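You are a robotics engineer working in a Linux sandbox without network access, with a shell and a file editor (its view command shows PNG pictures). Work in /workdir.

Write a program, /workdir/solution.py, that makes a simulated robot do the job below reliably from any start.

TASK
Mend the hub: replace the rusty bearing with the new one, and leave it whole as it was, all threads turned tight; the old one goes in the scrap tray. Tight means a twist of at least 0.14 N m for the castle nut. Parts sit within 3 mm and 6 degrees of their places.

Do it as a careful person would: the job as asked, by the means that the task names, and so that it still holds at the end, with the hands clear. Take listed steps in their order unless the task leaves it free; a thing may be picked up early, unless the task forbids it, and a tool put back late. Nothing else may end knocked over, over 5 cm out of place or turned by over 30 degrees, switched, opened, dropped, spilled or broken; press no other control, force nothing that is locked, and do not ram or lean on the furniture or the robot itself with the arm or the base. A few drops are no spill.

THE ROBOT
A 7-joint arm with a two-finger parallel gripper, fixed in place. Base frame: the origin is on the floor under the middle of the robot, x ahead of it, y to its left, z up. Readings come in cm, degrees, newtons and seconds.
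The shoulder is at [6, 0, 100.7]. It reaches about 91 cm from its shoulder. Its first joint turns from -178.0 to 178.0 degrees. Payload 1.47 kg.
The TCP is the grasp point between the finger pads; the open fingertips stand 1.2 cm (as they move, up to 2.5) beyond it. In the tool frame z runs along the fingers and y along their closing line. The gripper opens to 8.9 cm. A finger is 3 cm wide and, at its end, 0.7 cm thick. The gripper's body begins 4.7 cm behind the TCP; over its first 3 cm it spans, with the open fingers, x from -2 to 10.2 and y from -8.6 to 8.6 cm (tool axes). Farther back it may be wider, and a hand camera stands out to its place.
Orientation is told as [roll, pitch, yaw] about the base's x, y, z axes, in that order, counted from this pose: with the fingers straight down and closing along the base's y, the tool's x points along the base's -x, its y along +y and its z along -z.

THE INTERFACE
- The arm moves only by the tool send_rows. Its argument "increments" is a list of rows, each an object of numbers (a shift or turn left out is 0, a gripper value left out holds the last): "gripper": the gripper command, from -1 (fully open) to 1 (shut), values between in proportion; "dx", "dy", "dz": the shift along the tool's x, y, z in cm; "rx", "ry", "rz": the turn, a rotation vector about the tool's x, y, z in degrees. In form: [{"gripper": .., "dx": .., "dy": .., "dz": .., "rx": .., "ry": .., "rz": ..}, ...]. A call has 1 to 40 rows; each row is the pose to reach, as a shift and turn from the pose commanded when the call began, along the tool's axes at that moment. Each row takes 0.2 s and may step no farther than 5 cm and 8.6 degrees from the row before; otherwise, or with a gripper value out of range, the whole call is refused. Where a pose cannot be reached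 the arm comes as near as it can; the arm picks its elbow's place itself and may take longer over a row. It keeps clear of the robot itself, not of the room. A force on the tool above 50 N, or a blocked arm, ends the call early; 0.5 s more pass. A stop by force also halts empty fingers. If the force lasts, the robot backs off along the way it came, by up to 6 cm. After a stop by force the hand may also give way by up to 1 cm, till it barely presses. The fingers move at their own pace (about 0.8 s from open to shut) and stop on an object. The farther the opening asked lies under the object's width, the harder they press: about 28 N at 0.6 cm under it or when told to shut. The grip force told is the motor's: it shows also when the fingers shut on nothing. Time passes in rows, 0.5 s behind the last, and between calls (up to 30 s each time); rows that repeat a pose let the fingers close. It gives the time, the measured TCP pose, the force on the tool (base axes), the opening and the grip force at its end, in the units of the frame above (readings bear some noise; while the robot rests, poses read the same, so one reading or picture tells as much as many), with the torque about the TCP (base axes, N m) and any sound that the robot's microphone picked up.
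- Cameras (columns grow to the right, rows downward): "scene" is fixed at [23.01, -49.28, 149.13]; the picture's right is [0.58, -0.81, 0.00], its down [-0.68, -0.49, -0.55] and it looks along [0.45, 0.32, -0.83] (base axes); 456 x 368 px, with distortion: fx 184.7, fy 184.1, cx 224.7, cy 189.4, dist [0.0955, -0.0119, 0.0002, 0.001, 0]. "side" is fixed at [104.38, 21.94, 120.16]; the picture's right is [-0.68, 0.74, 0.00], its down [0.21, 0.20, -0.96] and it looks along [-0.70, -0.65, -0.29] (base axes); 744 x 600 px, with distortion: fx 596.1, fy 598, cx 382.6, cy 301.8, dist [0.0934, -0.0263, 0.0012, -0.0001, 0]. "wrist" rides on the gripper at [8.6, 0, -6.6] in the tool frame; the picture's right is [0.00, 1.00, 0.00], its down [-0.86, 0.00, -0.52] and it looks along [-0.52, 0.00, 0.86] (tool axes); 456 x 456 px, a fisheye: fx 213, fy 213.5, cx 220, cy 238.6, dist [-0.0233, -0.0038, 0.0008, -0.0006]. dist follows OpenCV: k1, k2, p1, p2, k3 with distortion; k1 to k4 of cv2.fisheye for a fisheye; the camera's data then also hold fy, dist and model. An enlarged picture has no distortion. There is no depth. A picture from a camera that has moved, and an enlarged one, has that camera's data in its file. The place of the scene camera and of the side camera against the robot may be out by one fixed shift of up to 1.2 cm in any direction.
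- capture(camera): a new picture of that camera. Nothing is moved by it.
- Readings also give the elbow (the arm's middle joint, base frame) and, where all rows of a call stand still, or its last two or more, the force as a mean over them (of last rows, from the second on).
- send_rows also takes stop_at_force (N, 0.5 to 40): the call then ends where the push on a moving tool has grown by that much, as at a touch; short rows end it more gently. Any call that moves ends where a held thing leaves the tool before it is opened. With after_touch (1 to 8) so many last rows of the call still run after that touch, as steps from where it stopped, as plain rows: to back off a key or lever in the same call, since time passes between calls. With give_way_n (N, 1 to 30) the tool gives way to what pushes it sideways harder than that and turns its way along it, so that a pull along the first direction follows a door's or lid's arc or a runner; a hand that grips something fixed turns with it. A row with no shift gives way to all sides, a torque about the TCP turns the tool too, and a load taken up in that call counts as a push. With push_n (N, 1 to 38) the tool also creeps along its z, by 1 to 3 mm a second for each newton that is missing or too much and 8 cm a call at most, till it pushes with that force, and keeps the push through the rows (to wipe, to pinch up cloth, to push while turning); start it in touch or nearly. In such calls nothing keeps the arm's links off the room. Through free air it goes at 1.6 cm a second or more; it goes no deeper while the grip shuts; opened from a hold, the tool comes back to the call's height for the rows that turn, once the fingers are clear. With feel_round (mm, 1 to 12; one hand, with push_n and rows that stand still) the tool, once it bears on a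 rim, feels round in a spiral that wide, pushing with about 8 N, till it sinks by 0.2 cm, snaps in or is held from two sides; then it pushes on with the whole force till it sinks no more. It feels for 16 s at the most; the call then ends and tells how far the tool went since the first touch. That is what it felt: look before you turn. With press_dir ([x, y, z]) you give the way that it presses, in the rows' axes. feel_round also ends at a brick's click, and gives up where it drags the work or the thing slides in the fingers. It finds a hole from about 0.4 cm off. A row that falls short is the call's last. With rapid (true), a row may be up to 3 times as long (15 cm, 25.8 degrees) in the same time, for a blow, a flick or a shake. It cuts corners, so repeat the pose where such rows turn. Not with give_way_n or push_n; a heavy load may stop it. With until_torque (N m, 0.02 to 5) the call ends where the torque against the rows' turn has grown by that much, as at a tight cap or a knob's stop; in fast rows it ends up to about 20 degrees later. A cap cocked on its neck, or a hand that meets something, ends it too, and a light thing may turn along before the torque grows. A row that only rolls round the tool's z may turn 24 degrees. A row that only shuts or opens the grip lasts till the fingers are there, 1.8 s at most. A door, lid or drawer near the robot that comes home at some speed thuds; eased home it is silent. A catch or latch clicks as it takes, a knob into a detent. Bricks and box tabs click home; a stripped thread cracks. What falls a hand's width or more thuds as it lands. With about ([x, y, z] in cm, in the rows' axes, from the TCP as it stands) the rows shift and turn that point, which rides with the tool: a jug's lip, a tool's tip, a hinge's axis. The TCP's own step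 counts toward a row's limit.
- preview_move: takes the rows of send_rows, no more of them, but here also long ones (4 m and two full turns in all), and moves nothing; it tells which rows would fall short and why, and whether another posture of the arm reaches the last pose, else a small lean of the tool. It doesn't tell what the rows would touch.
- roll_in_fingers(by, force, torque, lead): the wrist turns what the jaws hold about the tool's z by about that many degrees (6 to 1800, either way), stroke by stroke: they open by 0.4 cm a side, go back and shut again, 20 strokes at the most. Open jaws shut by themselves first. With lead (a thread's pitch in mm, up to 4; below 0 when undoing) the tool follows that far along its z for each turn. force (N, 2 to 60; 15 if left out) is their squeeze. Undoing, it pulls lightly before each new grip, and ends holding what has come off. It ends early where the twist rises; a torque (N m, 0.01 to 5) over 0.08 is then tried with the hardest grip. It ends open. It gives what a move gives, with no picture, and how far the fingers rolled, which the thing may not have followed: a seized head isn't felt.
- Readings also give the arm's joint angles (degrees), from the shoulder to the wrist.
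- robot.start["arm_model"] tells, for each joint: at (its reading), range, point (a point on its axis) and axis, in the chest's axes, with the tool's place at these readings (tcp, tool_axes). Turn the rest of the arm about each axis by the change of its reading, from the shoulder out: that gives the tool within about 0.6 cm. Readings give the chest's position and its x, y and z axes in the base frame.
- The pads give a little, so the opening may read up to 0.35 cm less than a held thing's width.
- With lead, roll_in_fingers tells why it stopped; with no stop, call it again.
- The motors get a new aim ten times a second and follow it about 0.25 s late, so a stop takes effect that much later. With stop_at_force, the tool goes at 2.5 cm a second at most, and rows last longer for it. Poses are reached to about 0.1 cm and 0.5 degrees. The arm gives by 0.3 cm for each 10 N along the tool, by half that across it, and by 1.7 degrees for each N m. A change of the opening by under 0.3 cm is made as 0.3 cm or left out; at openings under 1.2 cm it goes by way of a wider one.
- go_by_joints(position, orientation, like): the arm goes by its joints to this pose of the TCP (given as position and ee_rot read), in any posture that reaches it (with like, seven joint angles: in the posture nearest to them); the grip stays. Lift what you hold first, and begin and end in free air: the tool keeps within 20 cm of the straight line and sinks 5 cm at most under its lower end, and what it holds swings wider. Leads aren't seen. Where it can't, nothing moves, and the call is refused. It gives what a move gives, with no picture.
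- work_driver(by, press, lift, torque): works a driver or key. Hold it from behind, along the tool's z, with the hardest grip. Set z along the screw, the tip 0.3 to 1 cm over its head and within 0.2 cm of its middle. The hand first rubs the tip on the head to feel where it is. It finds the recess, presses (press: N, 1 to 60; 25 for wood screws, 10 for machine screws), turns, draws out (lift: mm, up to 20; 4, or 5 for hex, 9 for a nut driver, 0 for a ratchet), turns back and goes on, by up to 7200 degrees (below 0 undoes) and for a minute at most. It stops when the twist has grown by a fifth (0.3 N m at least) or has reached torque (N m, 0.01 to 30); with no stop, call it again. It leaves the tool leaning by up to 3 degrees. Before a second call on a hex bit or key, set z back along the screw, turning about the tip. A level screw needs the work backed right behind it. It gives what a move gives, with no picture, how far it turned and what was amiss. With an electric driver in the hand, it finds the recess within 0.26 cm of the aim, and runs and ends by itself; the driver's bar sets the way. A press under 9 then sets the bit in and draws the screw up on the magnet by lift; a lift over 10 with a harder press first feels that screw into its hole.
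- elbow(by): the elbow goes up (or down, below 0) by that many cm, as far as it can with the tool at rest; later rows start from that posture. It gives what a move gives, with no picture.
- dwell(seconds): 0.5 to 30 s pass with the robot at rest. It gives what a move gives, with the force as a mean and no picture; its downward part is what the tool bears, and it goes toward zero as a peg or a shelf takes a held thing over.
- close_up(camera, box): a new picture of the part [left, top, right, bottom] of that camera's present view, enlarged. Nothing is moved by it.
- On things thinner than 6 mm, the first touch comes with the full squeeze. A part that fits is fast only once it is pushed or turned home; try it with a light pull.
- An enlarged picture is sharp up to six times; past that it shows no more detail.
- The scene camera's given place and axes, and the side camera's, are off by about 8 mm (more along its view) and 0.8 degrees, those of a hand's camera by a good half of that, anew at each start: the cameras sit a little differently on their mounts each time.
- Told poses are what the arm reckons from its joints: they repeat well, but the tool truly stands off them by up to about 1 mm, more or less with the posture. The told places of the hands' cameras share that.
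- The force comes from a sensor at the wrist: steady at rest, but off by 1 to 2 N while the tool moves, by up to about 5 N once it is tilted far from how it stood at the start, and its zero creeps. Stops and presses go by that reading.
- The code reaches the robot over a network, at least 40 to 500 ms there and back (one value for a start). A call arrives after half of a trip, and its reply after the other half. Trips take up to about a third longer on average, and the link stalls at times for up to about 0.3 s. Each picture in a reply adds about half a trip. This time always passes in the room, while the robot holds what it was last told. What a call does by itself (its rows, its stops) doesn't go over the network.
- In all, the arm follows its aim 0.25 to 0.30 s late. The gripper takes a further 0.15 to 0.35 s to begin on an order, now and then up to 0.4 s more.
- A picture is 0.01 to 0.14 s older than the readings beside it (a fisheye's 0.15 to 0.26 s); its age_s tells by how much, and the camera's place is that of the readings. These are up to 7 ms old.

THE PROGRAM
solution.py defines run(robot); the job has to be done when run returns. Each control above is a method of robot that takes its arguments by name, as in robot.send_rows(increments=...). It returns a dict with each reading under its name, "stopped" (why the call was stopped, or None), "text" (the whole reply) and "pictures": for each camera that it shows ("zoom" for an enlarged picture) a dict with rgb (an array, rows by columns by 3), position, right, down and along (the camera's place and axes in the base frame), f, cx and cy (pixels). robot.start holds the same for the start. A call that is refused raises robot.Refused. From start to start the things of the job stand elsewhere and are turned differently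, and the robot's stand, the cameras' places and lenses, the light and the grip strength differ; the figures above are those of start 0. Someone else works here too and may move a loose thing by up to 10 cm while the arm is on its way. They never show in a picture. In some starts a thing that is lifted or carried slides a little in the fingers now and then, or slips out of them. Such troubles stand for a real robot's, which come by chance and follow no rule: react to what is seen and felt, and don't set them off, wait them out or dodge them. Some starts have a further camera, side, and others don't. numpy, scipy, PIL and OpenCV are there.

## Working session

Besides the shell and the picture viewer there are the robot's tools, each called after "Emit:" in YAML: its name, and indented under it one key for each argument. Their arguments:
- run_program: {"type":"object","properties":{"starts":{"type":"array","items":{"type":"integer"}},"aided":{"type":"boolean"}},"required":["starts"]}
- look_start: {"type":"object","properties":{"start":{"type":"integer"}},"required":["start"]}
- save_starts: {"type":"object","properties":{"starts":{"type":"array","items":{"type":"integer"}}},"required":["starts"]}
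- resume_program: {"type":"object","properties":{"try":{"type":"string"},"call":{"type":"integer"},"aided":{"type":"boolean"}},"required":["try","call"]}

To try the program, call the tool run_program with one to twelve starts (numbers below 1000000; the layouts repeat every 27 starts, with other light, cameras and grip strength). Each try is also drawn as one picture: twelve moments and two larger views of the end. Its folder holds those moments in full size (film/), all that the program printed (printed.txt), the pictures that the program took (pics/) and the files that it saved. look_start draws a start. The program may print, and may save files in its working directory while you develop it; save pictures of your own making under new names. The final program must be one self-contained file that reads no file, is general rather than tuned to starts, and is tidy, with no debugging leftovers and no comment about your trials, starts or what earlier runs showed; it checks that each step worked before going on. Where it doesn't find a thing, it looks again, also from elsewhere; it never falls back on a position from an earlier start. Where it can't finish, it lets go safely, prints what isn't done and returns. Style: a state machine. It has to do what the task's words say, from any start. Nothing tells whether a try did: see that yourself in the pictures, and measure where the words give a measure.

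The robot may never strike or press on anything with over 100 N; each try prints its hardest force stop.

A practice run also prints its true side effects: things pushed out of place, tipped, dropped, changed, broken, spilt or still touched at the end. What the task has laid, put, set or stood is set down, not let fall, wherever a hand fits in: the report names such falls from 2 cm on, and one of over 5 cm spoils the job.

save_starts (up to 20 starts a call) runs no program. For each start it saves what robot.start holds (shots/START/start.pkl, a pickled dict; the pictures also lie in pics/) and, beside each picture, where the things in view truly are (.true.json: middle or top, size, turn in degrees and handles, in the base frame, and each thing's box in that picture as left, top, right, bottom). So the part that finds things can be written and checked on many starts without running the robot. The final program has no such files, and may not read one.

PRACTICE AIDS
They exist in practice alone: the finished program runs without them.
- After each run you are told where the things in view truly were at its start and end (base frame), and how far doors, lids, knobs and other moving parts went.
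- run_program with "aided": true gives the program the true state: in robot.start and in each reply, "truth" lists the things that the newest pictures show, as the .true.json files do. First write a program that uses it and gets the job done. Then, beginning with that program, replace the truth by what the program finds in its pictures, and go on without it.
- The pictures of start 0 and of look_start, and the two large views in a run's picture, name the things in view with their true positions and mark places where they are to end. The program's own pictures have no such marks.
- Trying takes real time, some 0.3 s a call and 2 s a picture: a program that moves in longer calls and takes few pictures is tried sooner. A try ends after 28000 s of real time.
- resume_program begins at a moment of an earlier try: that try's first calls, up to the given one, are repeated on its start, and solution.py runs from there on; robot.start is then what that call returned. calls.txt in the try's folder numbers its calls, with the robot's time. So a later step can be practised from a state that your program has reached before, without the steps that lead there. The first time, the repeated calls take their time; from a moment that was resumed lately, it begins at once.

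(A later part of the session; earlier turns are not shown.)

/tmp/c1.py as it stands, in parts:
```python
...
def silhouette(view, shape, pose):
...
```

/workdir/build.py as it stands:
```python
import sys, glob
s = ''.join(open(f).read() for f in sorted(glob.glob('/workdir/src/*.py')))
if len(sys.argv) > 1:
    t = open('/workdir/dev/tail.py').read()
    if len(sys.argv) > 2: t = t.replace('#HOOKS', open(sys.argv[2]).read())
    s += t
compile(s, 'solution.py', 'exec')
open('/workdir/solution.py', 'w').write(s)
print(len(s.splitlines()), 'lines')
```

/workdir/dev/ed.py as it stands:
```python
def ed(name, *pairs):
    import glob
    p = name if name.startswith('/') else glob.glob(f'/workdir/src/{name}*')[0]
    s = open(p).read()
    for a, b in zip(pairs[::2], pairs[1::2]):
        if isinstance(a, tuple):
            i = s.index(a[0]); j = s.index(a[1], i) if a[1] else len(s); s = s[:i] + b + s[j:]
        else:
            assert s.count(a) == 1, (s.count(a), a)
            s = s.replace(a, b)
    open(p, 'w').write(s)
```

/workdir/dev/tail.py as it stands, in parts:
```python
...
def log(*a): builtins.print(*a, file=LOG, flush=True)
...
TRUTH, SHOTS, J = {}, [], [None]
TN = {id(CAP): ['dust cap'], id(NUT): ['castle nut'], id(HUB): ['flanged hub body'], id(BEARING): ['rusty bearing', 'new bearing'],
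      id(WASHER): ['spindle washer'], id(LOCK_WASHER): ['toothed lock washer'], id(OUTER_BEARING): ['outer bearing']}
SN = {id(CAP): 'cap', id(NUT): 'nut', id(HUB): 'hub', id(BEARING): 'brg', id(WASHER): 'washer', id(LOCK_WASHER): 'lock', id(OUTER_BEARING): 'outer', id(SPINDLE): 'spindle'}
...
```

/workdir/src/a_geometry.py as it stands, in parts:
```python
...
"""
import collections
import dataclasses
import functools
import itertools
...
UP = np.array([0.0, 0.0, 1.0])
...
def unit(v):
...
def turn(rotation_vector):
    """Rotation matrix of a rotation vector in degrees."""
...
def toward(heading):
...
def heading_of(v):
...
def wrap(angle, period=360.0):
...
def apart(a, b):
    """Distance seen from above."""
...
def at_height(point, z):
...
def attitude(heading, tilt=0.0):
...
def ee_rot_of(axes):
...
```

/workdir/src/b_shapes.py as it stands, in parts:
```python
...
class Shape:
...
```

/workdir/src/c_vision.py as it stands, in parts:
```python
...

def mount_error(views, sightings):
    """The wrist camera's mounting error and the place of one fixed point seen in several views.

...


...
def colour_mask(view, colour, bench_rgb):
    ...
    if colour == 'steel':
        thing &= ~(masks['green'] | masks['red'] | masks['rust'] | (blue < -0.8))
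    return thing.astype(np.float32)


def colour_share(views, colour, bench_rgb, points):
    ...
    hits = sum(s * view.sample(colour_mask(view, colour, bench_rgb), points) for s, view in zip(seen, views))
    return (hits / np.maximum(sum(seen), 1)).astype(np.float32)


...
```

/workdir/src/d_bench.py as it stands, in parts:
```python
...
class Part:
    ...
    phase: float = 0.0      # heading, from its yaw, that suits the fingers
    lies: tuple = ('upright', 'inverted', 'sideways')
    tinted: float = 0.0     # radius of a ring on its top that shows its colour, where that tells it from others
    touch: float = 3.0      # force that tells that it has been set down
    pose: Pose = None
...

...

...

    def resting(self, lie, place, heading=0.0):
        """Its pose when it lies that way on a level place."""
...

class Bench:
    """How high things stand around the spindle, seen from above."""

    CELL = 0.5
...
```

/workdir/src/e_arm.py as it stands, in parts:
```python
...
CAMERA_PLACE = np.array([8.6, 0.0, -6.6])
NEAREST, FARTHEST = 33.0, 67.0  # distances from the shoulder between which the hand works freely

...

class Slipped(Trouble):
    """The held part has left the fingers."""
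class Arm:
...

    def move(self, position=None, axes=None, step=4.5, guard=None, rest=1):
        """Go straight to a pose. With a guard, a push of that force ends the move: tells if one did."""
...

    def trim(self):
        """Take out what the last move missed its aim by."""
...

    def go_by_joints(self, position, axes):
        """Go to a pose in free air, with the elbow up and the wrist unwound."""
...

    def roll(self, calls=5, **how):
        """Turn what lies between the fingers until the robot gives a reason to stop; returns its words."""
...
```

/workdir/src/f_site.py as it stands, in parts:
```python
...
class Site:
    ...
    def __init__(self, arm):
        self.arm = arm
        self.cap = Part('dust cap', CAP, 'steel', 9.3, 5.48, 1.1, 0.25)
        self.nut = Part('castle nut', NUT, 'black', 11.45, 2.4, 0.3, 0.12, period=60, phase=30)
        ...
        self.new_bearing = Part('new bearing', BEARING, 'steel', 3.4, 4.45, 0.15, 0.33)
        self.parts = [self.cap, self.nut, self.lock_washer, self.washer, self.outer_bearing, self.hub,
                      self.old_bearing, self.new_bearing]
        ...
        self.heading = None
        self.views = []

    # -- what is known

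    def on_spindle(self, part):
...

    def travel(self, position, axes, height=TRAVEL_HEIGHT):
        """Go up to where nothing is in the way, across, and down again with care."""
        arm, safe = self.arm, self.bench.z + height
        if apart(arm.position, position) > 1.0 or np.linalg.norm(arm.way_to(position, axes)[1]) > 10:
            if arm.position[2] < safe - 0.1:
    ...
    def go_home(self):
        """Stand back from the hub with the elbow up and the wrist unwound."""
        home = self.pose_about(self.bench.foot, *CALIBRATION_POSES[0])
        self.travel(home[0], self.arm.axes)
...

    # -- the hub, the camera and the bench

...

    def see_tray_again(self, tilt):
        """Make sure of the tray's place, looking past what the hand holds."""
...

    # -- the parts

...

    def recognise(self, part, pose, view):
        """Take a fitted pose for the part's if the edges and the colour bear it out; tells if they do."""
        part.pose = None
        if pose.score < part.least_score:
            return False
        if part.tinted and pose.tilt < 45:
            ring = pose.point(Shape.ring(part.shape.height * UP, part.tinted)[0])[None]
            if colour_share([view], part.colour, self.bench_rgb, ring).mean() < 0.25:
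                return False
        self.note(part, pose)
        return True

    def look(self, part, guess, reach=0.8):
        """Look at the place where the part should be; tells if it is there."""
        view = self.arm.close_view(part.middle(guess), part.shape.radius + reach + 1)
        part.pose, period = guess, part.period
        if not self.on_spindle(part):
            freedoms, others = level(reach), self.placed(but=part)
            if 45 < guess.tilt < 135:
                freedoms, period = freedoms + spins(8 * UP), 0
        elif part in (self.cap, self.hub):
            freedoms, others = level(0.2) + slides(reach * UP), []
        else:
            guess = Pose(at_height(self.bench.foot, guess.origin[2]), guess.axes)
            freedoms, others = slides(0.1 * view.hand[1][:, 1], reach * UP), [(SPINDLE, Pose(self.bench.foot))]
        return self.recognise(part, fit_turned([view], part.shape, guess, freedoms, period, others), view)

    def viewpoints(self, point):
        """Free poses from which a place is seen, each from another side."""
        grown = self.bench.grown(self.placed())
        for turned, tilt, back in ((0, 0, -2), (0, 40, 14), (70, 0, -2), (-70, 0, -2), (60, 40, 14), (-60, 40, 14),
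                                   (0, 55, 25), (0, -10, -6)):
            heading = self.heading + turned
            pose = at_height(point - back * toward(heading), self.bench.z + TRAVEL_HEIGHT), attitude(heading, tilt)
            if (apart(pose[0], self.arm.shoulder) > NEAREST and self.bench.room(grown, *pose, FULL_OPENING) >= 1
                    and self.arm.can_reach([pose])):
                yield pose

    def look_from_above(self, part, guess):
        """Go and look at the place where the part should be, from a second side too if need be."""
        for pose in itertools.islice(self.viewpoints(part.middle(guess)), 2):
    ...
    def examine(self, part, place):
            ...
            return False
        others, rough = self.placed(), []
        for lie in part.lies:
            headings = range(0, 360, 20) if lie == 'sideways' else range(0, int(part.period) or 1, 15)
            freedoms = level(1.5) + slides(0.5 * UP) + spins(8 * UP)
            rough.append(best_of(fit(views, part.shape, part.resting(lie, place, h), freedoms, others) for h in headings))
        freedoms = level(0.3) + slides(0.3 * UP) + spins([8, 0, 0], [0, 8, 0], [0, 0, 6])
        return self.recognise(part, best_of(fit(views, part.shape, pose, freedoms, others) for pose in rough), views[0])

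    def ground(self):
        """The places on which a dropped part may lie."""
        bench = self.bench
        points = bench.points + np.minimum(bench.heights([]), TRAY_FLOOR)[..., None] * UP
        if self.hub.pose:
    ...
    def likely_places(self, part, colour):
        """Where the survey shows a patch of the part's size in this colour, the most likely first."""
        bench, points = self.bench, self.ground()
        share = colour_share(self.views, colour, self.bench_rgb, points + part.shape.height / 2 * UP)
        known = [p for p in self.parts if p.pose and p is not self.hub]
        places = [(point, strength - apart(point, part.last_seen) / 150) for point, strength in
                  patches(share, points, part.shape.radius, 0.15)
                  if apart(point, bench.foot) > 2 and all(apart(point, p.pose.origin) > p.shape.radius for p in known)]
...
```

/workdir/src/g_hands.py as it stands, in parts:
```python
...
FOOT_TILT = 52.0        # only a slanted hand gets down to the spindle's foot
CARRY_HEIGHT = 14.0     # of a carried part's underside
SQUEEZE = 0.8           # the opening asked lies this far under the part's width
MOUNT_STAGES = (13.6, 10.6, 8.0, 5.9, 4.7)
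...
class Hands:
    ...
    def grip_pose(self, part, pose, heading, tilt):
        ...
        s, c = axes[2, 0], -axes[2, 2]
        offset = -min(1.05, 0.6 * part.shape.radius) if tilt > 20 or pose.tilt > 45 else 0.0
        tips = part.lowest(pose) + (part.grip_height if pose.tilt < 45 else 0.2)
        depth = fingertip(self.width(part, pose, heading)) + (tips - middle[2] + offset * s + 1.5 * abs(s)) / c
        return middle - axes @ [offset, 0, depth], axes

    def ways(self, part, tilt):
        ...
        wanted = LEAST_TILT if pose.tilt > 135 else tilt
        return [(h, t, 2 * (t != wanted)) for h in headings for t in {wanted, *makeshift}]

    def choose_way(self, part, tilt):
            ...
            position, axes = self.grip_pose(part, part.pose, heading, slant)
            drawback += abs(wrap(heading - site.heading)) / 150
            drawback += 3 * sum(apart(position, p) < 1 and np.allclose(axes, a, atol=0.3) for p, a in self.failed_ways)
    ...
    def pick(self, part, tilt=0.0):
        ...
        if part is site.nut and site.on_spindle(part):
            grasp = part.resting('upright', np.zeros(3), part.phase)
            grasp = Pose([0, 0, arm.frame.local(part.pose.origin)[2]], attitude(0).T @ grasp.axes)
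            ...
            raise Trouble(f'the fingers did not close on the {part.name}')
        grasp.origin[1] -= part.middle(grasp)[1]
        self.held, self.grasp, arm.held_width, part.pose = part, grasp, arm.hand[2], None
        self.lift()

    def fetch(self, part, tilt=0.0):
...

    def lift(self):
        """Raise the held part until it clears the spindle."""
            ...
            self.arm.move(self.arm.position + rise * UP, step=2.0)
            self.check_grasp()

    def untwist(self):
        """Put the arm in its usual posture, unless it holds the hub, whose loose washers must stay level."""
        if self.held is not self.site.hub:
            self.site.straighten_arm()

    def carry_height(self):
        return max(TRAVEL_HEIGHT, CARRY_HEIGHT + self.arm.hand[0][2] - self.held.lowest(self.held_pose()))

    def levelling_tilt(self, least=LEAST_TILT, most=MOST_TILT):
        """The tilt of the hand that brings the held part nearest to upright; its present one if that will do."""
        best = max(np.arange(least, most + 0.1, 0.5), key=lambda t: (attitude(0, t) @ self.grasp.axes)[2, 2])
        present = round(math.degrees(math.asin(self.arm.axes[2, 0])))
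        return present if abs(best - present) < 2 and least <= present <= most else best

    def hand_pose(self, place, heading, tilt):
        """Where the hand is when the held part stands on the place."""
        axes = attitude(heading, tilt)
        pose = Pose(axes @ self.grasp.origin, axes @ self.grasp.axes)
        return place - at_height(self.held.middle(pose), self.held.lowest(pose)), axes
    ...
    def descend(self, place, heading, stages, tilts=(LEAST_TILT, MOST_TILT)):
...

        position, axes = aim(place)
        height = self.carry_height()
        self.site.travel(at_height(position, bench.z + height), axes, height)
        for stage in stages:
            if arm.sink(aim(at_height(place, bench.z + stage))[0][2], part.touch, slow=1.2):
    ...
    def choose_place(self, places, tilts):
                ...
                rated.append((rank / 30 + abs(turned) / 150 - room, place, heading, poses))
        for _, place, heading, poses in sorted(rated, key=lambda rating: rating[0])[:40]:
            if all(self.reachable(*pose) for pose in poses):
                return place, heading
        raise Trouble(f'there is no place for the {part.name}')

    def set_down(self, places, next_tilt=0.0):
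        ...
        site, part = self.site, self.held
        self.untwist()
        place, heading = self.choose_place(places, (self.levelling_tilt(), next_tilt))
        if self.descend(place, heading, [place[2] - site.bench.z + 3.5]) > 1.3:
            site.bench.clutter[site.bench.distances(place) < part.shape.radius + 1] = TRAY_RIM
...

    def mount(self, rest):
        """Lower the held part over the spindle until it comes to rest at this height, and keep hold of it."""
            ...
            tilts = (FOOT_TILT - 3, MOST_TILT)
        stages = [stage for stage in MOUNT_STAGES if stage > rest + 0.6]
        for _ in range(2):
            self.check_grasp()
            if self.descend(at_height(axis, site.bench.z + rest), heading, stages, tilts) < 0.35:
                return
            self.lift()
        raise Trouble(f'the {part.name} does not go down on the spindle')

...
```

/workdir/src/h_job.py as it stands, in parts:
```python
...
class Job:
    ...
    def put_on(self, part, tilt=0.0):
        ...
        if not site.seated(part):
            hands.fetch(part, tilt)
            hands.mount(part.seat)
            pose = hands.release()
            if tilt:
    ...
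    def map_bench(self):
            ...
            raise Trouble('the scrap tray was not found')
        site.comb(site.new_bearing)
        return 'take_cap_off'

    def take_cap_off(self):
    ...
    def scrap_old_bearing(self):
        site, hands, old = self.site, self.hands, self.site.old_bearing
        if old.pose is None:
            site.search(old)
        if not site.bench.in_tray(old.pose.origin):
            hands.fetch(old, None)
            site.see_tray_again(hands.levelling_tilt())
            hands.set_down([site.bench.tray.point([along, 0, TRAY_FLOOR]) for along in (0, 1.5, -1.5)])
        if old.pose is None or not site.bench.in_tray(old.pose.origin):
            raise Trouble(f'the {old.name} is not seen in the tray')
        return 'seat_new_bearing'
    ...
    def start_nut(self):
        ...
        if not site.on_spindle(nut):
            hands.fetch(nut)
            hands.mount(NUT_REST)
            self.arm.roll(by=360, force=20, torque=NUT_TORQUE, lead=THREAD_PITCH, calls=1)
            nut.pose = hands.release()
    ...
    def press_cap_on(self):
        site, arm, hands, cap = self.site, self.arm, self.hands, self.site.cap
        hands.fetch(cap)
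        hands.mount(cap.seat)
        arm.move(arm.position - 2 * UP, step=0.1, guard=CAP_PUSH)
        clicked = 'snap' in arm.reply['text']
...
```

```bash
cd /workdir/dev && cat > /tmp/e2.py <<'EOF'
from ed import ed
# ---- vision
ed('c_',
"""        thing &= ~(masks['green'] | masks['red'] | masks['rust'] | (blue < -0.8))
""", """        thing &= ~masks['green'] & (blue - red > -0.15)
""",
"""    return (hits / np.maximum(sum(seen), 1)).astype(np.float32)
""", """    return np.float32(hits / np.maximum(sum(seen), 1))
""",
"""def mount_error(views""", '''def silhouette(view, shape, pose):
    """A row of points behind the shape that it covers in this view."""
    middle = pose.point(shape.height / 2 * UP)
    side, down, back = (f[:3] for f in across(view, middle, 1.3 * shape.radius, shape.radius + shape.height))
    steps = np.linspace(-1, 1, 21)
    points = (middle + back + steps[:, None, None] * side + steps[:, None] * down).reshape(-1, 3)
    return points[shape.hides(pose.local(points), pose.local(view.eye))][None]


def mount_error(views''')
# ---- bench
ed('d_',
"""    lies: tuple = ('upright', 'inverted', 'sideways')
    tinted: float = 0.0     # radius of a ring on its top that shows its colour, where that tells it from others
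""", """    lies: tuple = (0, 25, 90, 155, 180)     # tilts at which it may come to rest
""",
("    def resting(self", "\n\nclass Bench"), '''    def resting(self, tilt, place, heading=0.0):
        """Its pose when it lies on a place with its top tilted toward the heading."""
        pose = Pose(np.zeros(3), turn(heading * UP) @ turn([0, tilt, 0]))
        return Pose(place - at_height(self.middle(pose), self.lowest(pose)), pose.axes)
''')
# ---- arm
ed('e_',
"""NEAREST, FARTHEST""", """USUAL_POSTURE = [-25, 0, 100, 0, 60, 0]    # joints 2 to 7
NEAREST, FARTHEST""",
("    def move(self", "    def trim"), '''    def send(self, steps, guard=None):
        """Send a row for each (shift, spin). With a guard, a push of that force ends them: tells if one did."""
        rows = [self.row(*step) for step in steps]
        reply = self.robot.send_rows(increments=rows, **({'stop_at_force': guard} if guard else {}))
        short = 'out of reach' in reply['text']
        self.position, self.axes = self.position + self.axes @ steps[-1][0], self.axes @ turn(steps[-1][1])
        self.note(reply, resync=short or bool(reply['stopped']))
        if self.held_width and ('left the tool' in reply['text'] or self.hand[2] < self.held_width - 0.55):
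            raise Slipped('the part slipped out of the fingers')
        if short:
            raise OutOfReach('a pose is out of reach')
        if reply['stopped'] and not (guard and 'as much as was asked' in reply['text']):
            raise Trouble(f'the arm was stopped: {reply["stopped"]}')
        return bool(reply['stopped'])

    def move(self, position=None, axes=None, step=4.5, guard=None, rest=1):
        """Go straight to a pose; tells if the guard ended the move."""
        position = self.position if position is None else position
        axes = self.axes if axes is None else axes
        shift, spin = self.way_to(position, axes)
        count = max(np.linalg.norm(shift) / step, np.linalg.norm(spin) / 8, 0.1)
        count = math.ceil(count if guard else count * math.pi / 2)
        if count + rest > 40:
            half_way = (self.position + position) / 2, self.axes @ turn(spin / 2)
            return self.move(*half_way, step, guard, 0) or self.move(position, axes, step, guard, rest)
        shares = np.arange(1, count + 1) / count
        if not guard:
            shares = (1 - np.cos(shares * math.pi)) / 2
        return self.send([(share * shift, share * spin) for share in [*shares, *[1.0] * rest]], guard)

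    def follow(self, poses):
        """Pass through poses that lie close together, a row for each."""
        for first in range(0, len(poses), 30):
            self.send([self.way_to(*pose) for pose in poses[first:first + 30]])

''',
("    def go_by_joints", "    def roll"), '''    def pose_at(self, joints):
        """The tool's pose at these joint angles."""
        model = self.robot.start['arm_model']
        link = Pose(self.robot.start['chest position'])
        for angle, at, point, axis in zip(joints, model['at'], model['point'], model['axis']):
            swing = turn((angle - at) * unit(np.array(axis)))
            link = Pose(link.point(point - swing @ point), link.axes @ swing)
        return link.point(model['tcp']), link.axes @ np.transpose(model['tool_axes'])

    def swing(self, position, axes, like):
        reply = self.robot.go_by_joints(position=position.tolist(), orientation=ee_rot_of(axes), like=like.tolist())
        self.note(reply, resync=True)

    def go_by_joints(self, position, axes):
        """Go to a pose in free air, with the elbow up and the wrist unwound; by stages if the arm is wound up."""
        usual = np.array([heading_of(position - self.shoulder), *USUAL_POSTURE])
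        for stages_left in (4, 3, 2, 1):
            with contextlib.suppress(self.robot.Refused):
                return self.swing(position, axes, usual)
            self.note(self.robot.elbow(by=30), resync=True)
            stage = self.joints + (usual - self.joints) / stages_left
            self.swing(*self.pose_at(stage), stage)
        return self.swing(position, axes, usual)

''',
'''class Slipped(Trouble):''', '''class OutOfReach(Trouble):
    """The arm fell short of a pose."""


class Slipped(Trouble):''')
ed('a_', "import collections\n", "import collections\nimport contextlib\n")
# ---- site
ed('f_',
("        self.cap = Part(", "        self.parts = "), """        self.cap = Part('dust cap', CAP, 'steel', 9.3, 5.48, 1.1, 0.28)
        self.nut = Part('castle nut', NUT, 'black', 11.45, 2.4, 0.3, 0.14, period=60, phase=30)
        self.lock_washer = Part('toothed washer', LOCK_WASHER, 'blue', 11.2, 3.1, 0.0, 0.25, period=30, lies=(0, 25))
        self.washer = Part('spindle washer', WASHER, 'brass', 10.9, 3.84, 0.0, 0.25, lies=(0, 25))
        self.outer_bearing = Part('outer bearing', OUTER_BEARING, 'steel', 9.2, 3.9, 0.9, 0.3)
        self.hub = Part('hub', HUB, 'green', HUB_SEAT, 5.47, 3.0, 0.22, period=90, lies=(0, 25), touch=7.0)
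        self.old_bearing = Part('rusty bearing', BEARING, 'rust', 3.4, 4.45, 0.15, 0.2)
        self.new_bearing = Part('new bearing', BEARING, 'steel', 3.4, 4.45, 0.15, 0.33)
""",
"""        self.views = []

    # -- what""", """        self.views = []
        self.first_views = []   # of the bench before anything was moved

    # -- what""",
'''    def travel(self, position, axes, height=TRAVEL_HEIGHT):
        """Go up to where nothing is in the way, across, and down again with care."""
        arm, safe = self.arm, self.bench.z + height
''', '''    def travel(self, position, axes):
        """Go up to where nothing is in the way, across, and down again with care."""
        arm, safe = self.arm, self.bench.z + TRAVEL_HEIGHT
''',
("        home = self.pose_about(self.bench.foot, *CALIBRATION_POSES[0])", "    # -- the hub, the camera"), '''        arm, home = self.arm, self.pose_about(self.bench.foot, *CALIBRATION_POSES[0])
        self.travel(at_height(arm.position, max(arm.position[2], self.bench.z + TRAVEL_HEIGHT)), arm.axes)
        with contextlib.suppress(OutOfReach):
            self.travel(home[0], arm.axes)
        arm.go_by_joints(*home)

    def straighten_arm(self):
        if max(abs(self.arm.joints[2]), abs(self.arm.joints[4])) > 45:
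            self.go_home()

''',
("    def see_tray_again", "    # -- the parts"), '''    def see_tray_again(self):
        """Make sure of the tray's place."""
        for pose in itertools.islice(self.viewpoints(self.bench.tray.origin - 4 * toward(self.heading)), 2):
            self.travel(*pose)
            if self.see_tray([self.arm.wide_view()]):
                return
        self.survey()
        if not self.see_tray(self.views):
            raise Trouble('the scrap tray was not found')

    def see_axis(self, tilt=0.0):
        """Measure the spindle's axis from above, with the hand as it will work there."""
        arm, bench = self.arm, self.bench
        back = max((attitude(0, tilt) @ CAMERA_PLACE)[0], 6.5)
        self.travel(*self.pose_about(bench.foot, 0, tilt, back, 0, TRAVEL_HEIGHT))
        view = arm.close_view(bench.foot + SPINDLE.height * UP, 2.5)
        pose = fit([view], SPINDLE, Pose(bench.foot), level(0.2))
        if pose.score < 0.2:
            raise Trouble('the spindle cannot be made out')
        bench.foot = pose.origin

''',
("    def recognise", "    def look_from_above"), '''    def recognise(self, part, pose, view):
        """Take a fitted pose for the part's if the edges and the colour bear it out; tells if they do."""
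        part.pose = None
        twin = any(p.pose and p.shape is part.shape and apart(p.pose.origin, pose.origin) < 1 for p in self.parts)
        if twin or pose.score < part.least_score:
            return False
        mirroring = part.colour == 'steel' and pose.score > 1.5 * part.least_score
        share = colour_share([view], part.colour, self.bench_rgb, silhouette(view, part.shape, pose)).mean()
        if mirroring or share > 0.25:
            self.note(part, pose)
        return part.pose is not None

    def look(self, part, guess, reach=0.8):
        """Look at the place where the part should be; tells if it is there."""
        view = self.arm.close_view(part.middle(guess), part.shape.radius + reach + 1)
        part.pose, period = guess, part.period
        if not self.on_spindle(part):
            freedoms, others = level(reach), self.placed(but=part)
            if 12 < guess.tilt < 168:
                freedoms, period = freedoms + spins(8 * UP), 0
        elif part in (self.cap, self.hub):
            freedoms, others = level(0.2) + slides(reach * UP), []
        else:
            guess = Pose(at_height(self.bench.foot, guess.origin[2]), guess.axes)
            reach *= min(1.0, apart(view.eye, guess.origin) / 6)    # straight from above, height does not show
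            freedoms, others = slides(0.1 * view.hand[1][:, 1], reach * UP), [(SPINDLE, Pose(self.bench.foot))]
        return self.recognise(part, fit_turned([view], part.shape, guess, freedoms, period, others), view)

    def viewpoints(self, point):
        """Free poses from which a place is seen, each from another side."""
        grown = self.bench.grown(self.placed())
        for turned, tilt, back in ((0, 0, -2), (80, 0, -2), (-80, 0, -2), (0, 35, 14), (60, 35, 14), (-60, 35, 14),
                                   (0, 55, 25), (0, -10, -6)):
            heading = self.heading + turned
            pose = at_height(point - back * toward(heading), self.bench.z + TRAVEL_HEIGHT), attitude(heading, tilt)
            if (apart(pose[0], self.arm.shoulder) > NEAREST and self.bench.room(grown, *pose, FULL_OPENING) >= 1
                    and self.arm.can_reach([pose])):
                yield pose

''',
("        others, rough = self.placed(), []", "    def ground"), '''        others, rough = self.placed(), []
        for tilt in part.lies:
            headings = range(0, 360, 20 if tilt == 90 else 45) if tilt % 180 else range(0, int(part.period) or 1, 15)
            freedoms = level(1.5) + slides(0.5 * UP) + spins(8 * UP)
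            poses = (part.resting(tilt, place, heading) for heading in headings)
            rough.append(best_of(fit(views, part.shape, pose, freedoms, others) for pose in poses))
        for reach in (0.5, 0.2):
            freedoms = level(reach) + slides(reach * UP) + spins(*(25 * reach * np.eye(3)))
            rough = [fit(views, part.shape, pose, freedoms, others) for pose in rough]
        return self.recognise(part, best_of(rough), views[0])

''',
"""        share = colour_share(self.views, colour, self.bench_rgb, points + part.shape.height / 2 * UP)
""", """        now, before = (colour_share(views, colour, self.bench_rgb, points + part.shape.height / 2 * UP)
                       for views in (self.views, self.first_views))
""",
"patches(share, points, part.shape.radius, 0.15)", "patches(now * (1 - 0.7 * before), points, part.shape.radius, 0.15)",
'''"""Where the survey shows a patch of the part's size in this colour, the most likely first."""''',
'''"""Where the survey shows a new patch of the part's size in this colour, the most likely first."""''')
# ---- hands
ed('g_',
"""CARRY_HEIGHT = 14.0     # of a carried part's underside
""", """CLEARANCE = 1.5         # between a carried part and what it passes over
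LEAST_OBSTACLE = 3.5    # a carried part clears this height anywhere
""",
"""        offset = -min(1.05, 0.6 * part.shape.radius) if tilt > 20 or pose.tilt > 45 else 0.0
        tips = part.lowest(pose) + (part.grip_height if pose.tilt < 45 else 0.2)
""", """        offset = -min(1.05, 0.6 * part.shape.radius) if tilt > 20 or pose.tilt > 45 else 0.0
        tips = middle[2] - part.shape.height / 2 + (part.grip_height if pose.tilt < 45 else 0.2)
        if 45 < pose.tilt < 135:
            tips = part.lowest(pose) + 0.2
""",
"""        return [(h, t, 2 * (t != wanted)) for h in headings for t in {wanted, *makeshift}]
""", """        askew = 4 * np.abs([toward(h + 90) @ pose.axes[:, 2] for h in headings])
        return [(h, t, a + 2 * (t != wanted)) for h, a in zip(headings, askew) for t in {wanted, *makeshift}]
""",
"drawback += abs(wrap(heading - site.heading)) / 150", "drawback += abs(wrap(heading - site.heading)) / 150 * (1 + max(slant, 0) / 25)",
"grasp = part.resting('upright', np.zeros(3), part.phase)", "grasp = part.resting(0, np.zeros(3), part.phase)",
"""        grasp.origin[1] -= part.middle(grasp)[1]
        self.held, self.grasp, arm.held_width, part.pose = part, grasp, arm.hand[2], None
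        self.lift()
""", '''        self.held, self.grasp, arm.held_width, part.pose = part, self.squared(part, grasp), arm.hand[2], None
        self.lift()

    @staticmethod
    def squared(part, grasp):
        """The grasp after the closing pads have centred the part and squared it up."""
        axis = grasp.axes[:, 2]
        square = unit(axis * ([1, 0, 1] if abs(axis[1]) < 0.7 else [0, 1, 0]))
        axes = turn(np.degrees(np.cross(axis, square))) @ grasp.axes
        return Pose(part.middle(grasp) * [1, 0, 1] - part.shape.height / 2 * axes[:, 2], axes)
''',
("    def lift(self)", "    def levelling_tilt"), '''    def passing_heights(self, poses):
        """For each pose, the lowest height of the TCP at which hand and held part clear what is below."""
        bench = self.site.bench
        tops = bench.z + CLEARANCE + np.clip(bench.grown(self.site.placed())[-1], LEAST_OBSTACLE, SPINDLE.height)
        load = self.grasp.point(np.vstack([self.held.shape.hull, np.zeros(3)]))
        body = np.vstack([hand_points(round(self.arm.held_width, 1)), load])
        return np.array([(tops[bench.cells(position + body @ axes.T)] - body @ axes[2]).max()
                         for position, axes in poses])

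    def lift(self):
        """Raise the held part until it is clear of its surroundings."""
        arm = self.arm
        for _ in range(3):
            height = self.passing_heights([(arm.position, arm.axes)])[0]
            if height < arm.position[2] + 0.25:
                break
            arm.move(at_height(arm.position, height), step=2.0)
            self.check_grasp()

    def carry(self, position, axes):
        """Take the held part to above a pose, slowly and no higher than need be: a slip then does little harm."""
        arm = self.arm
        shift, spin = arm.way_to(at_height(position, arm.position[2]), axes)
        shares = np.linspace(0, 1, math.ceil(max(np.linalg.norm(shift), np.linalg.norm(spin) / 5)) + 2)
        poses = [(arm.position + arm.axes @ (share * shift), arm.axes @ turn(share * spin)) for share in shares]
        heights = self.passing_heights(poses)
        heights[0] = max(heights[0], arm.position[2])
        heights = np.minimum(np.maximum.accumulate(heights), np.maximum.accumulate(heights[::-1])[::-1])
        steps = np.arange(len(poses))
        heights = (heights - 1.5 * np.maximum(np.abs(steps[:, None] - steps) - 1, 0)).max(1)
        if heights[0] > arm.position[2] + 0.5:
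            arm.move(at_height(arm.position, heights[0]), step=2.0)
        arm.follow([(at_height(position, height), axes) for (position, axes), height in zip(poses, heights)])

''',
"""        position, axes = aim(place)
        height = self.carry_height()
        self.site.travel(at_height(position, bench.z + height), axes, height)
""", """        self.carry(*aim(place))
""",
"""        self.untwist()
        place, heading = self.choose_place(places, (self.levelling_tilt(), next_tilt))
""", """        place, heading = self.choose_place(places, (self.levelling_tilt(), next_tilt))
""",
"""        for _, place, heading, poses in sorted(rated, key=lambda rating: rating[0])[:40]:
            if all(self.reachable(*pose) for pose in poses):
                return place, heading
""", """        for _ in range(2):
            for _, place, heading, poses in sorted(rated, key=lambda rating: rating[0])[:40]:
                if all(self.reachable(*pose) for pose in poses):
                    return place, heading
            self.untwist()
""",
("    def mount(self", "        stages = [stage"), '''    def untwist(self):
        """Put the arm in its usual posture, unless it holds the hub, whose loose washers must stay level."""
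        if self.held is not self.site.hub:
            self.site.go_home()

    def mount(self, axis, rest):
        """Lower the held part on this axis until it comes to rest at this height, and keep hold of it."""
        site, part = self.site, self.held
        place, heading, tilts = at_height(axis, site.bench.z + rest), site.heading, (LEAST_TILT, MOST_TILT)
        if part is site.hub:
            heading += wrap(site.heading - self.held_pose().yaw, part.period)
        elif part is site.nut:
            tilts = (0, 0)
        elif part.shape is BEARING:
            tilts = (FOOT_TILT - 3, MOST_TILT)
        if not self.reachable(*self.hand_pose(place, heading, self.levelling_tilt(*tilts))):
            self.untwist()
''',
"""            self.check_grasp()
            if self.descend(at_height(axis, site.bench.z + rest), heading, stages, tilts) < 0.35:
""", """            if self.descend(place, heading, stages, tilts) < 0.35:
""")
ed('h_',
"""            hands.fetch(part, tilt)
            hands.mount(part.seat)
""", """            site.see_axis(tilt)
            hands.fetch(part, tilt)
            hands.mount(site.bench.foot, part.seat)
""",
"""        site.comb(site.new_bearing)
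""", """        site.comb(site.new_bearing)
        site.first_views = list(site.views)
""",
("        if old.pose is None:\n            site.search(old)", "        if old.pose is None or not"), """        if old.pose is None:
            site.search(old)
        site.see_tray_again()
        if not site.bench.in_tray(old.pose.origin):
            hands.fetch(old, None)
            hands.set_down([site.bench.tray.point([along, 0, TRAY_FLOOR]) for along in (0, 1.5, -1.5)])
            site.see_tray_again()
""",
"""            hands.fetch(nut)
            hands.mount(NUT_REST)
""", """            site.see_axis()
            hands.fetch(nut)
            hands.mount(site.bench.foot, NUT_REST)
""",
"""        hands.fetch(cap)
        hands.mount(cap.seat)
""", """        site.see_axis()
        axis = site.hub.pose.origin if site.look(site.hub, site.seat_pose(site.hub, site.heading)) else site.bench.foot
        hands.fetch(cap)
        hands.mount(axis, cap.seat)
""")
EOF
PYTHONPATH=. python /tmp/e2.py && cd .. && python build.py dev && grep -n "carry_height\|CARRY_HEIGHT\|tinted\|'upright'" src/*.py
```

```text
1752 lines
```

```bash
cd /workdir/dev && PYTHONPATH=. python - <<'EOF'
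from ed import ed
ed('g_', "heading += wrap(site.heading - self.held_pose().yaw, part.period)", "heading += wrap(heading_of(self.arm.axes[:, 0]) - self.held_pose().yaw, part.period)")
EOF
cat > h_drops.py <<'EOF'
ATTEMPTS = 12
RATE = dict(cap=0.05, nut=0.05, brg=0.04)
MAXDROP = dict(cap=2, nut=2, brg=4)
#RATES
RNG = [None]; NDROP = collections.Counter()
_send = Arm.send
def send(self, steps, guard=None):
    job = J[0]
    if RNG[0] is None: RNG[0] = np.random.default_rng(int(self.first_view.rgb.sum()))
    part = job and job.hands.held
    if part and self.held_width:
        k = SN[id(part.shape)]
        dist = np.linalg.norm(steps[-1][0]); high = part.lowest(job.hands.held_pose()) - job.site.bench.z
        if NDROP[k] < MAXDROP.get(k, 0) and RNG[0].random() < 1 - math.exp(-RATE.get(k, 0) * dist * 0.6):
            n = RNG[0].integers(len(steps)) + 1
            NDROP[k] += 1
            rows = [self.row(*s) for s in steps[:min(n + 2, 36)]]
            g = 1 - 2 * (self.held_width + 0.7) / FULL_OPENING
            for r in rows[n - 1:]: r['gripper'] = g
            rows += [rows[-1]] * 4
            self.note(self.robot.send_rows(increments=rows), resync=True)
            self.opening = self.held_width + 0.7
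            p = job.hands.held_pose()
            self.note(self.robot.dwell(seconds=3)); self.robot.capture(camera='scene')
            t = min((TRUTH[n] for n in TN[id(part.shape)] if n in TRUTH and (k != 'brg' or n == part.name)), key=lambda t: 0, default={})
            print('DROP', part.name, 'from h %.1f r %.1f' % (part.lowest(p) - job.site.bench.z, apart(p.origin, job.site.bench.foot)), 'went', np.array(t.get('centre', [0, 0, 0])) - at_height(p.origin, job.site.bench.z), 'tilt', t.get('tilt'), 't', self.reply['t'])
            raise Slipped('injected')
    return _send(self, steps, guard)
Arm.send = send
_print = print
def print(*a):
    if 'injected' in str(a[0]): log('PRINT', *a)
    else: _print(*a)
EOF
cd .. && python build.py dev dev/h_drops.py
```

```text
1785 lines
```

Emit:
run_program:
  starts: [34,41,53,0,6,12]
  aided: true

```text
start 34: the program ran to its end; ended at 2066 s after 1225 calls; force stops 0; side effects: none; picture: runs/031_start34/film.png
truly, at the start (base frame, cm): new bearing middle [37.9, -49.6, 74.8], turned 101.0 degrees; flanged hub body middle [65.8, -30.4, 80.6], turned -135.0 degrees; dust cap middle [65.8, -30.4, 85.5], turned -135.0 degrees; scrap top [55.1, -49.4, 74.4], turned -135.0 degrees; finned cylinder middle [40.3, -19.1, 77.3], turned -45.0 degrees; copper head gasket middle [67.2, 2.2, 74.1], turned -125.0 degrees
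truly, at the end (base frame, cm): new bearing middle [37.9, -49.6, 74.8], turned 101.0 degrees; flanged hub body middle [65.6, -30.3, 80.6], turned -135.0 degrees; outer bearing middle [65.7, -30.4, 84.0], turned -135.0 degrees; spindle washer middle [65.7, -30.4, 85.0], turned -135.0 degrees; toothed lock washer middle [65.7, -30.4, 85.3], turned -135.0 degrees; castle nut middle [46.4, -34.4, 75.4], turned -110.0 degrees; dust cap middle [51.8, -29.0, 76.2], turned -135.0 degrees; scrap top [55.1, -49.4, 74.4], turned -135.0 degrees; finned cylinder middle [40.3, -19.1, 77.3], turned -45.0 degrees; copper head gasket middle [67.2, 2.2, 74.1], turned -125.0 degrees
DROP castle nut from h 14.5 r 3.5 went [-1.69 -6.21  0.8 ] tilt 180 t 330.3
DROP castle nut from h 6.1 r 9.2 went [ 0.02 -0.08  0.8 ] tilt 180 t 417.2
Trouble with unscrewing the castle nut: the castle nut does not stay where it is seen
Trouble with unscrewing the castle nut: the castle nut does not stay where it is seen
Trouble with unscrewing the castle nut: the castle nut does not stay where it is seen
Trouble with unscrewing the castle nut: the castle nut does not stay where it is seen
Trouble with unscrewing the castle nut: the castle nut does not stay where it is seen
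Trouble with unscrewing the castle nut: the castle nut was not found
Trouble with unscrewing the castle nut: the castle nut was not found
Trouble with unscrewing the castle nut: the castle nut does not stay where it is seen
Trouble with unscrewing the castle nut: the castle nut does not stay where it is seen
Trouble with unscrewing the castle nut: the castle nut does not stay where it is seen
Not done: unscrewing the castle nut; lifting the hub off; laying the rusty bearing in the scrap tray; seating the new bearing; putting the hub back; putting the outer bearing and the washers back; putting the castle nut back; tightening the castle nut; pressing the dust cap on

start 41: the program ran to its end; ended at 1426 s after 736 calls; force stops 0; side effects: none; picture: runs/031_start41/film.png
truly, at the start (base frame, cm): new bearing middle [56.6, -21.2, 74.8], turned 90.0 degrees; flanged hub body middle [69.3, -26.9, 80.6], turned -135.0 degrees; dust cap middle [69.3, -26.9, 85.5], turned -135.0 degrees; scrap top [47.7, -42.9, 74.4], turned -140.0 degrees; scrap tray middle [47.7, -42.9, 75.5], turned -140.0 degrees
truly, at the end (base frame, cm): new bearing middle [69.3, -26.9, 78.2], turned 164.0 degrees; flanged hub body middle [69.3, -26.9, 80.6], turned -137.0 degrees; dust cap middle [69.3, -26.9, 85.5], turned -142.0 degrees; rusty bearing middle [47.1, -43.5, 75.2], turned -66.0 degrees; scrap top [47.7, -42.9, 74.4], turned -140.0 degrees; finned cylinder middle [43.8, -15.6, 77.3], turned -45.0 degrees; copper head gasket middle [70.7, 5.7, 74.1], turned -125.0 degrees
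DROP rusty bearing from h 14.5 r 2.7 went [2.   1.53 4.1 ] tilt 0 t 445.2
DROP rusty bearing from h 9.6 r 9.5 went [-2.31  9.48  1.6 ] tilt 27 t 500.2
DROP rusty bearing from h 5.0 r 10.7 went [-0.08  1.19  1.7 ] tilt 30 t 596.2
DROP castle nut from h 12.5 r 6.3 went [-10.2   -3.23   0.7 ] tilt 0 t 919.7
DROP castle nut from h 3.3 r 16.9 went [-0.05  0.16  0.7 ] tilt 0 t 1010.9
DROP dust cap from h 5.0 r 21.5 went [-1.31 -0.25  2.1 ] tilt 0 t 1316.6
The hub is mended.

start 53: the program ran to its end; ended at 1653 s after 883 calls; force stops 0; side effects: none; picture: runs/031_start53/film.png
truly, at the start (base frame, cm): new bearing middle [67.7, 5.7, 74.8], turned 29.0 degrees; flanged hub body middle [68.0, 25.0, 80.6], turned -90.0 degrees; dust cap middle [68.0, 25.0, 85.5], turned -90.0 degrees; scrap top [59.3, -7.2, 74.4], turned -93.0 degrees; copper head gasket middle [46.0, 49.0, 74.1], turned -80.0 degrees; finned cylinder middle [42.0, 15.0, 77.3], turned 0.0 degrees
truly, at the end (base frame, cm): new bearing middle [68.0, 25.0, 78.2], turned -33.0 degrees; flanged hub body middle [68.1, 24.9, 80.6], turned -88.0 degrees; dust cap middle [68.1, 24.9, 85.5], turned 50.0 degrees; rusty bearing middle [59.4, -7.0, 75.2], turned 169.0 degrees; scrap top [59.3, -7.2, 74.4], turned -93.0 degrees; finned cylinder middle [42.0, 15.0, 77.3], turned 0.0 degrees; copper head gasket middle [46.0, 49.0, 74.1], turned -80.0 degrees
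DROP dust cap from h 6.4 r 12.0 went [1.05 1.74 2.19] tilt 0 t 109.4
DROP castle nut from h 13.8 r 4.2 went [  1.72 -10.76   0.79] tilt 180 t 405.6
Trouble with unscrewing the castle nut: the fingers were stopped above the castle nut
DROP castle nut from h 5.0 r 21.1 went [-0.19  1.36  0.79] tilt 0 t 681.9
DROP rusty bearing from h 8.2 r 9.5 went [0.78 1.3  1.19] tilt 11 t 865.7
DROP rusty bearing from h 5.0 r 7.9 went [-0.46 -0.83  0.79] tilt 0 t 927.2
DROP dust cap from h 9.3 r 10.0 went [-0.63 -0.38  2.19] tilt 0 t 1549.4
The hub is mended.

start 0: the program ran to its end; ended at 1719 s after 1006 calls; force stops 0; side effects: none; picture: runs/031_start0/film.png
truly, at the start (base frame, cm): new bearing middle [46.5, -39.4, 74.8], turned -29.0 degrees; flanged hub body middle [62.2, -41.0, 80.6], turned -135.0 degrees; dust cap middle [62.2, -41.0, 85.5], turned -135.0 degrees; scrap top [49.9, -55.8, 74.4], turned -151.0 degrees; copper head gasket middle [63.7, -8.4, 74.1], turned -125.0 degrees
truly, at the end (base frame, cm): new bearing middle [46.5, -39.4, 74.8], turned -29.0 degrees; flanged hub body middle [55.8, -31.4, 77.9], turned -159.0 degrees; outer bearing middle [54.4, -27.8, 74.8], turned -137.0 degrees; spindle washer middle [45.2, -27.5, 74.1], turned 17.0 degrees; toothed lock washer middle [45.3, -16.8, 74.1], turned 132.0 degrees; castle nut middle [36.8, -53.2, 74.8], turned -135.0 degrees; dust cap middle [32.1, -46.0, 76.2], turned -39.0 degrees; rusty bearing middle [62.2, -41.0, 78.2], turned -135.0 degrees; scrap top [49.9, -55.8, 74.4], turned -151.0 degrees; finned cylinder middle [36.8, -29.7, 77.3], turned -45.0 degrees; copper head gasket middle [63.7, -8.4, 74.1], turned -125.0 degrees
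DROP dust cap from h 4.9 r 20.9 went [1.29 0.21 2.11] tilt 0 t 104.8
DROP dust cap from h 8.2 r 27.7 went [-1.37  2.84  2.11] tilt 0 t 220.8
Trouble with lifting the hub off: the part slipped out of the fingers
Trouble with lifting the hub off: the hub was not found
Trouble with lifting the hub off: the hub was not found
Trouble with lifting the hub off: the hub was not found
Trouble with lifting the hub off: the hub was not found
Trouble with lifting the hub off: the hub was not found
Trouble with lifting the hub off: the hub was not found
Trouble with lifting the hub off: the hub was not found
Trouble with lifting the hub off: the hub was not found
Trouble with lifting the hub off: the hub was not found
Trouble with lifting the hub off: the hub was not found
Trouble with lifting the hub off: the hub was not found
Not done: lifting the hub off; laying the rusty bearing in the scrap tray; seating the new bearing; putting the hub back; putting the outer bearing and the washers back; putting the castle nut back; tightening the castle nut; pressing the dust cap on

start 6: the program ran to its end; ended at 1484 s after 782 calls; force stops 0; side effects: none; picture: runs/031_start6/film.png
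truly, at the start (base frame, cm): new bearing middle [65.6, 17.2, 74.8], turned -65.0 degrees; flanged hub body middle [63.0, 30.0, 80.6], turned -90.0 degrees; dust cap middle [63.0, 30.0, 85.5], turned -90.0 degrees; scrap top [58.9, 5.8, 74.4], turned 85.0 degrees
truly, at the end (base frame, cm): new bearing middle [63.0, 30.0, 78.2], turned -47.0 degrees; flanged hub body middle [63.1, 30.1, 80.6], turned -93.0 degrees; dust cap middle [63.1, 30.1, 85.5], turned 154.0 degrees; rusty bearing middle [58.9, 5.8, 75.2], turned -89.0 degrees; scrap top [58.9, 5.8, 74.4], turned 85.0 degrees; finned cylinder middle [37.0, 20.0, 77.3], turned 0.0 degrees; copper head gasket middle [41.0, 54.0, 74.1], turned -80.0 degrees
DROP castle nut from h 4.7 r 21.2 went [ 0.14 -0.    0.77] tilt 0 t 355.3
DROP castle nut from h 5.0 r 21.2 went [ 1.57 -0.82  1.17] tilt 90 t 403.8
DROP new bearing from h 11.8 r 0.1 went [0.01 0.13 4.17] tilt 0 t 753.9
DROP dust cap from h 11.8 r 8.7 went [ 1.5  -0.3   2.57] tilt 168 t 1127.3
DROP dust cap from h 1.2 r 19.2 went [ 5.85 -0.07  2.17] tilt 180 t 1204.7
The hub is mended.

start 12: the program ran to its end; ended at 98 s after 158 calls; force stops 0; side effects: none; picture: runs/031_start12/film.png
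truly, at the start (base frame, cm): new bearing middle [53.7, 5.4, 74.8], turned 170.0 degrees; flanged hub body middle [63.0, 20.0, 80.6], turned -90.0 degrees; dust cap middle [63.0, 20.0, 85.5], turned -90.0 degrees; scrap top [68.5, 4.4, 74.4], turned 59.0 degrees; finned cylinder middle [37.0, 10.0, 77.3], turned 0.0 degrees
truly, at the end (base frame, cm): new bearing middle [53.7, 5.4, 74.8], turned 170.0 degrees; flanged hub body middle [63.0, 20.0, 80.6], turned -90.0 degrees; dust cap middle [63.0, 20.0, 85.5], turned -90.0 degrees; scrap top [68.5, 4.4, 74.4], turned 59.0 degrees
Trouble with finding the hub: it found no way there; nothing moved
Trouble with finding the hub: it found no way there; nothing moved
Trouble with finding the hub: it found no way there; nothing moved
Trouble with finding the hub: it found no way there; nothing moved
Trouble with finding the hub: it found no way there; nothing moved
Trouble with finding the hub: it found no way there; nothing moved
Trouble with finding the hub: it found no way there; nothing moved
Trouble with finding the hub: it found no way there; nothing moved
Trouble with finding the hub: it found no way there; nothing moved
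Trouble with finding the hub: it found no way there; nothing moved
Trouble with finding the hub: it found no way there; nothing moved
Trouble with finding the hub: it found no way there; nothing moved
Not done: finding the hub; finding the tray and the new bearing; taking the dust cap off; unscrewing the castle nut; lifting the hub off; laying the rusty bearing in the scrap tray; seating the new bearing; putting the hub back; putting the outer bearing and the washers back; putting the castle nut back; tightening the castle nut; pressing the dust cap on
```

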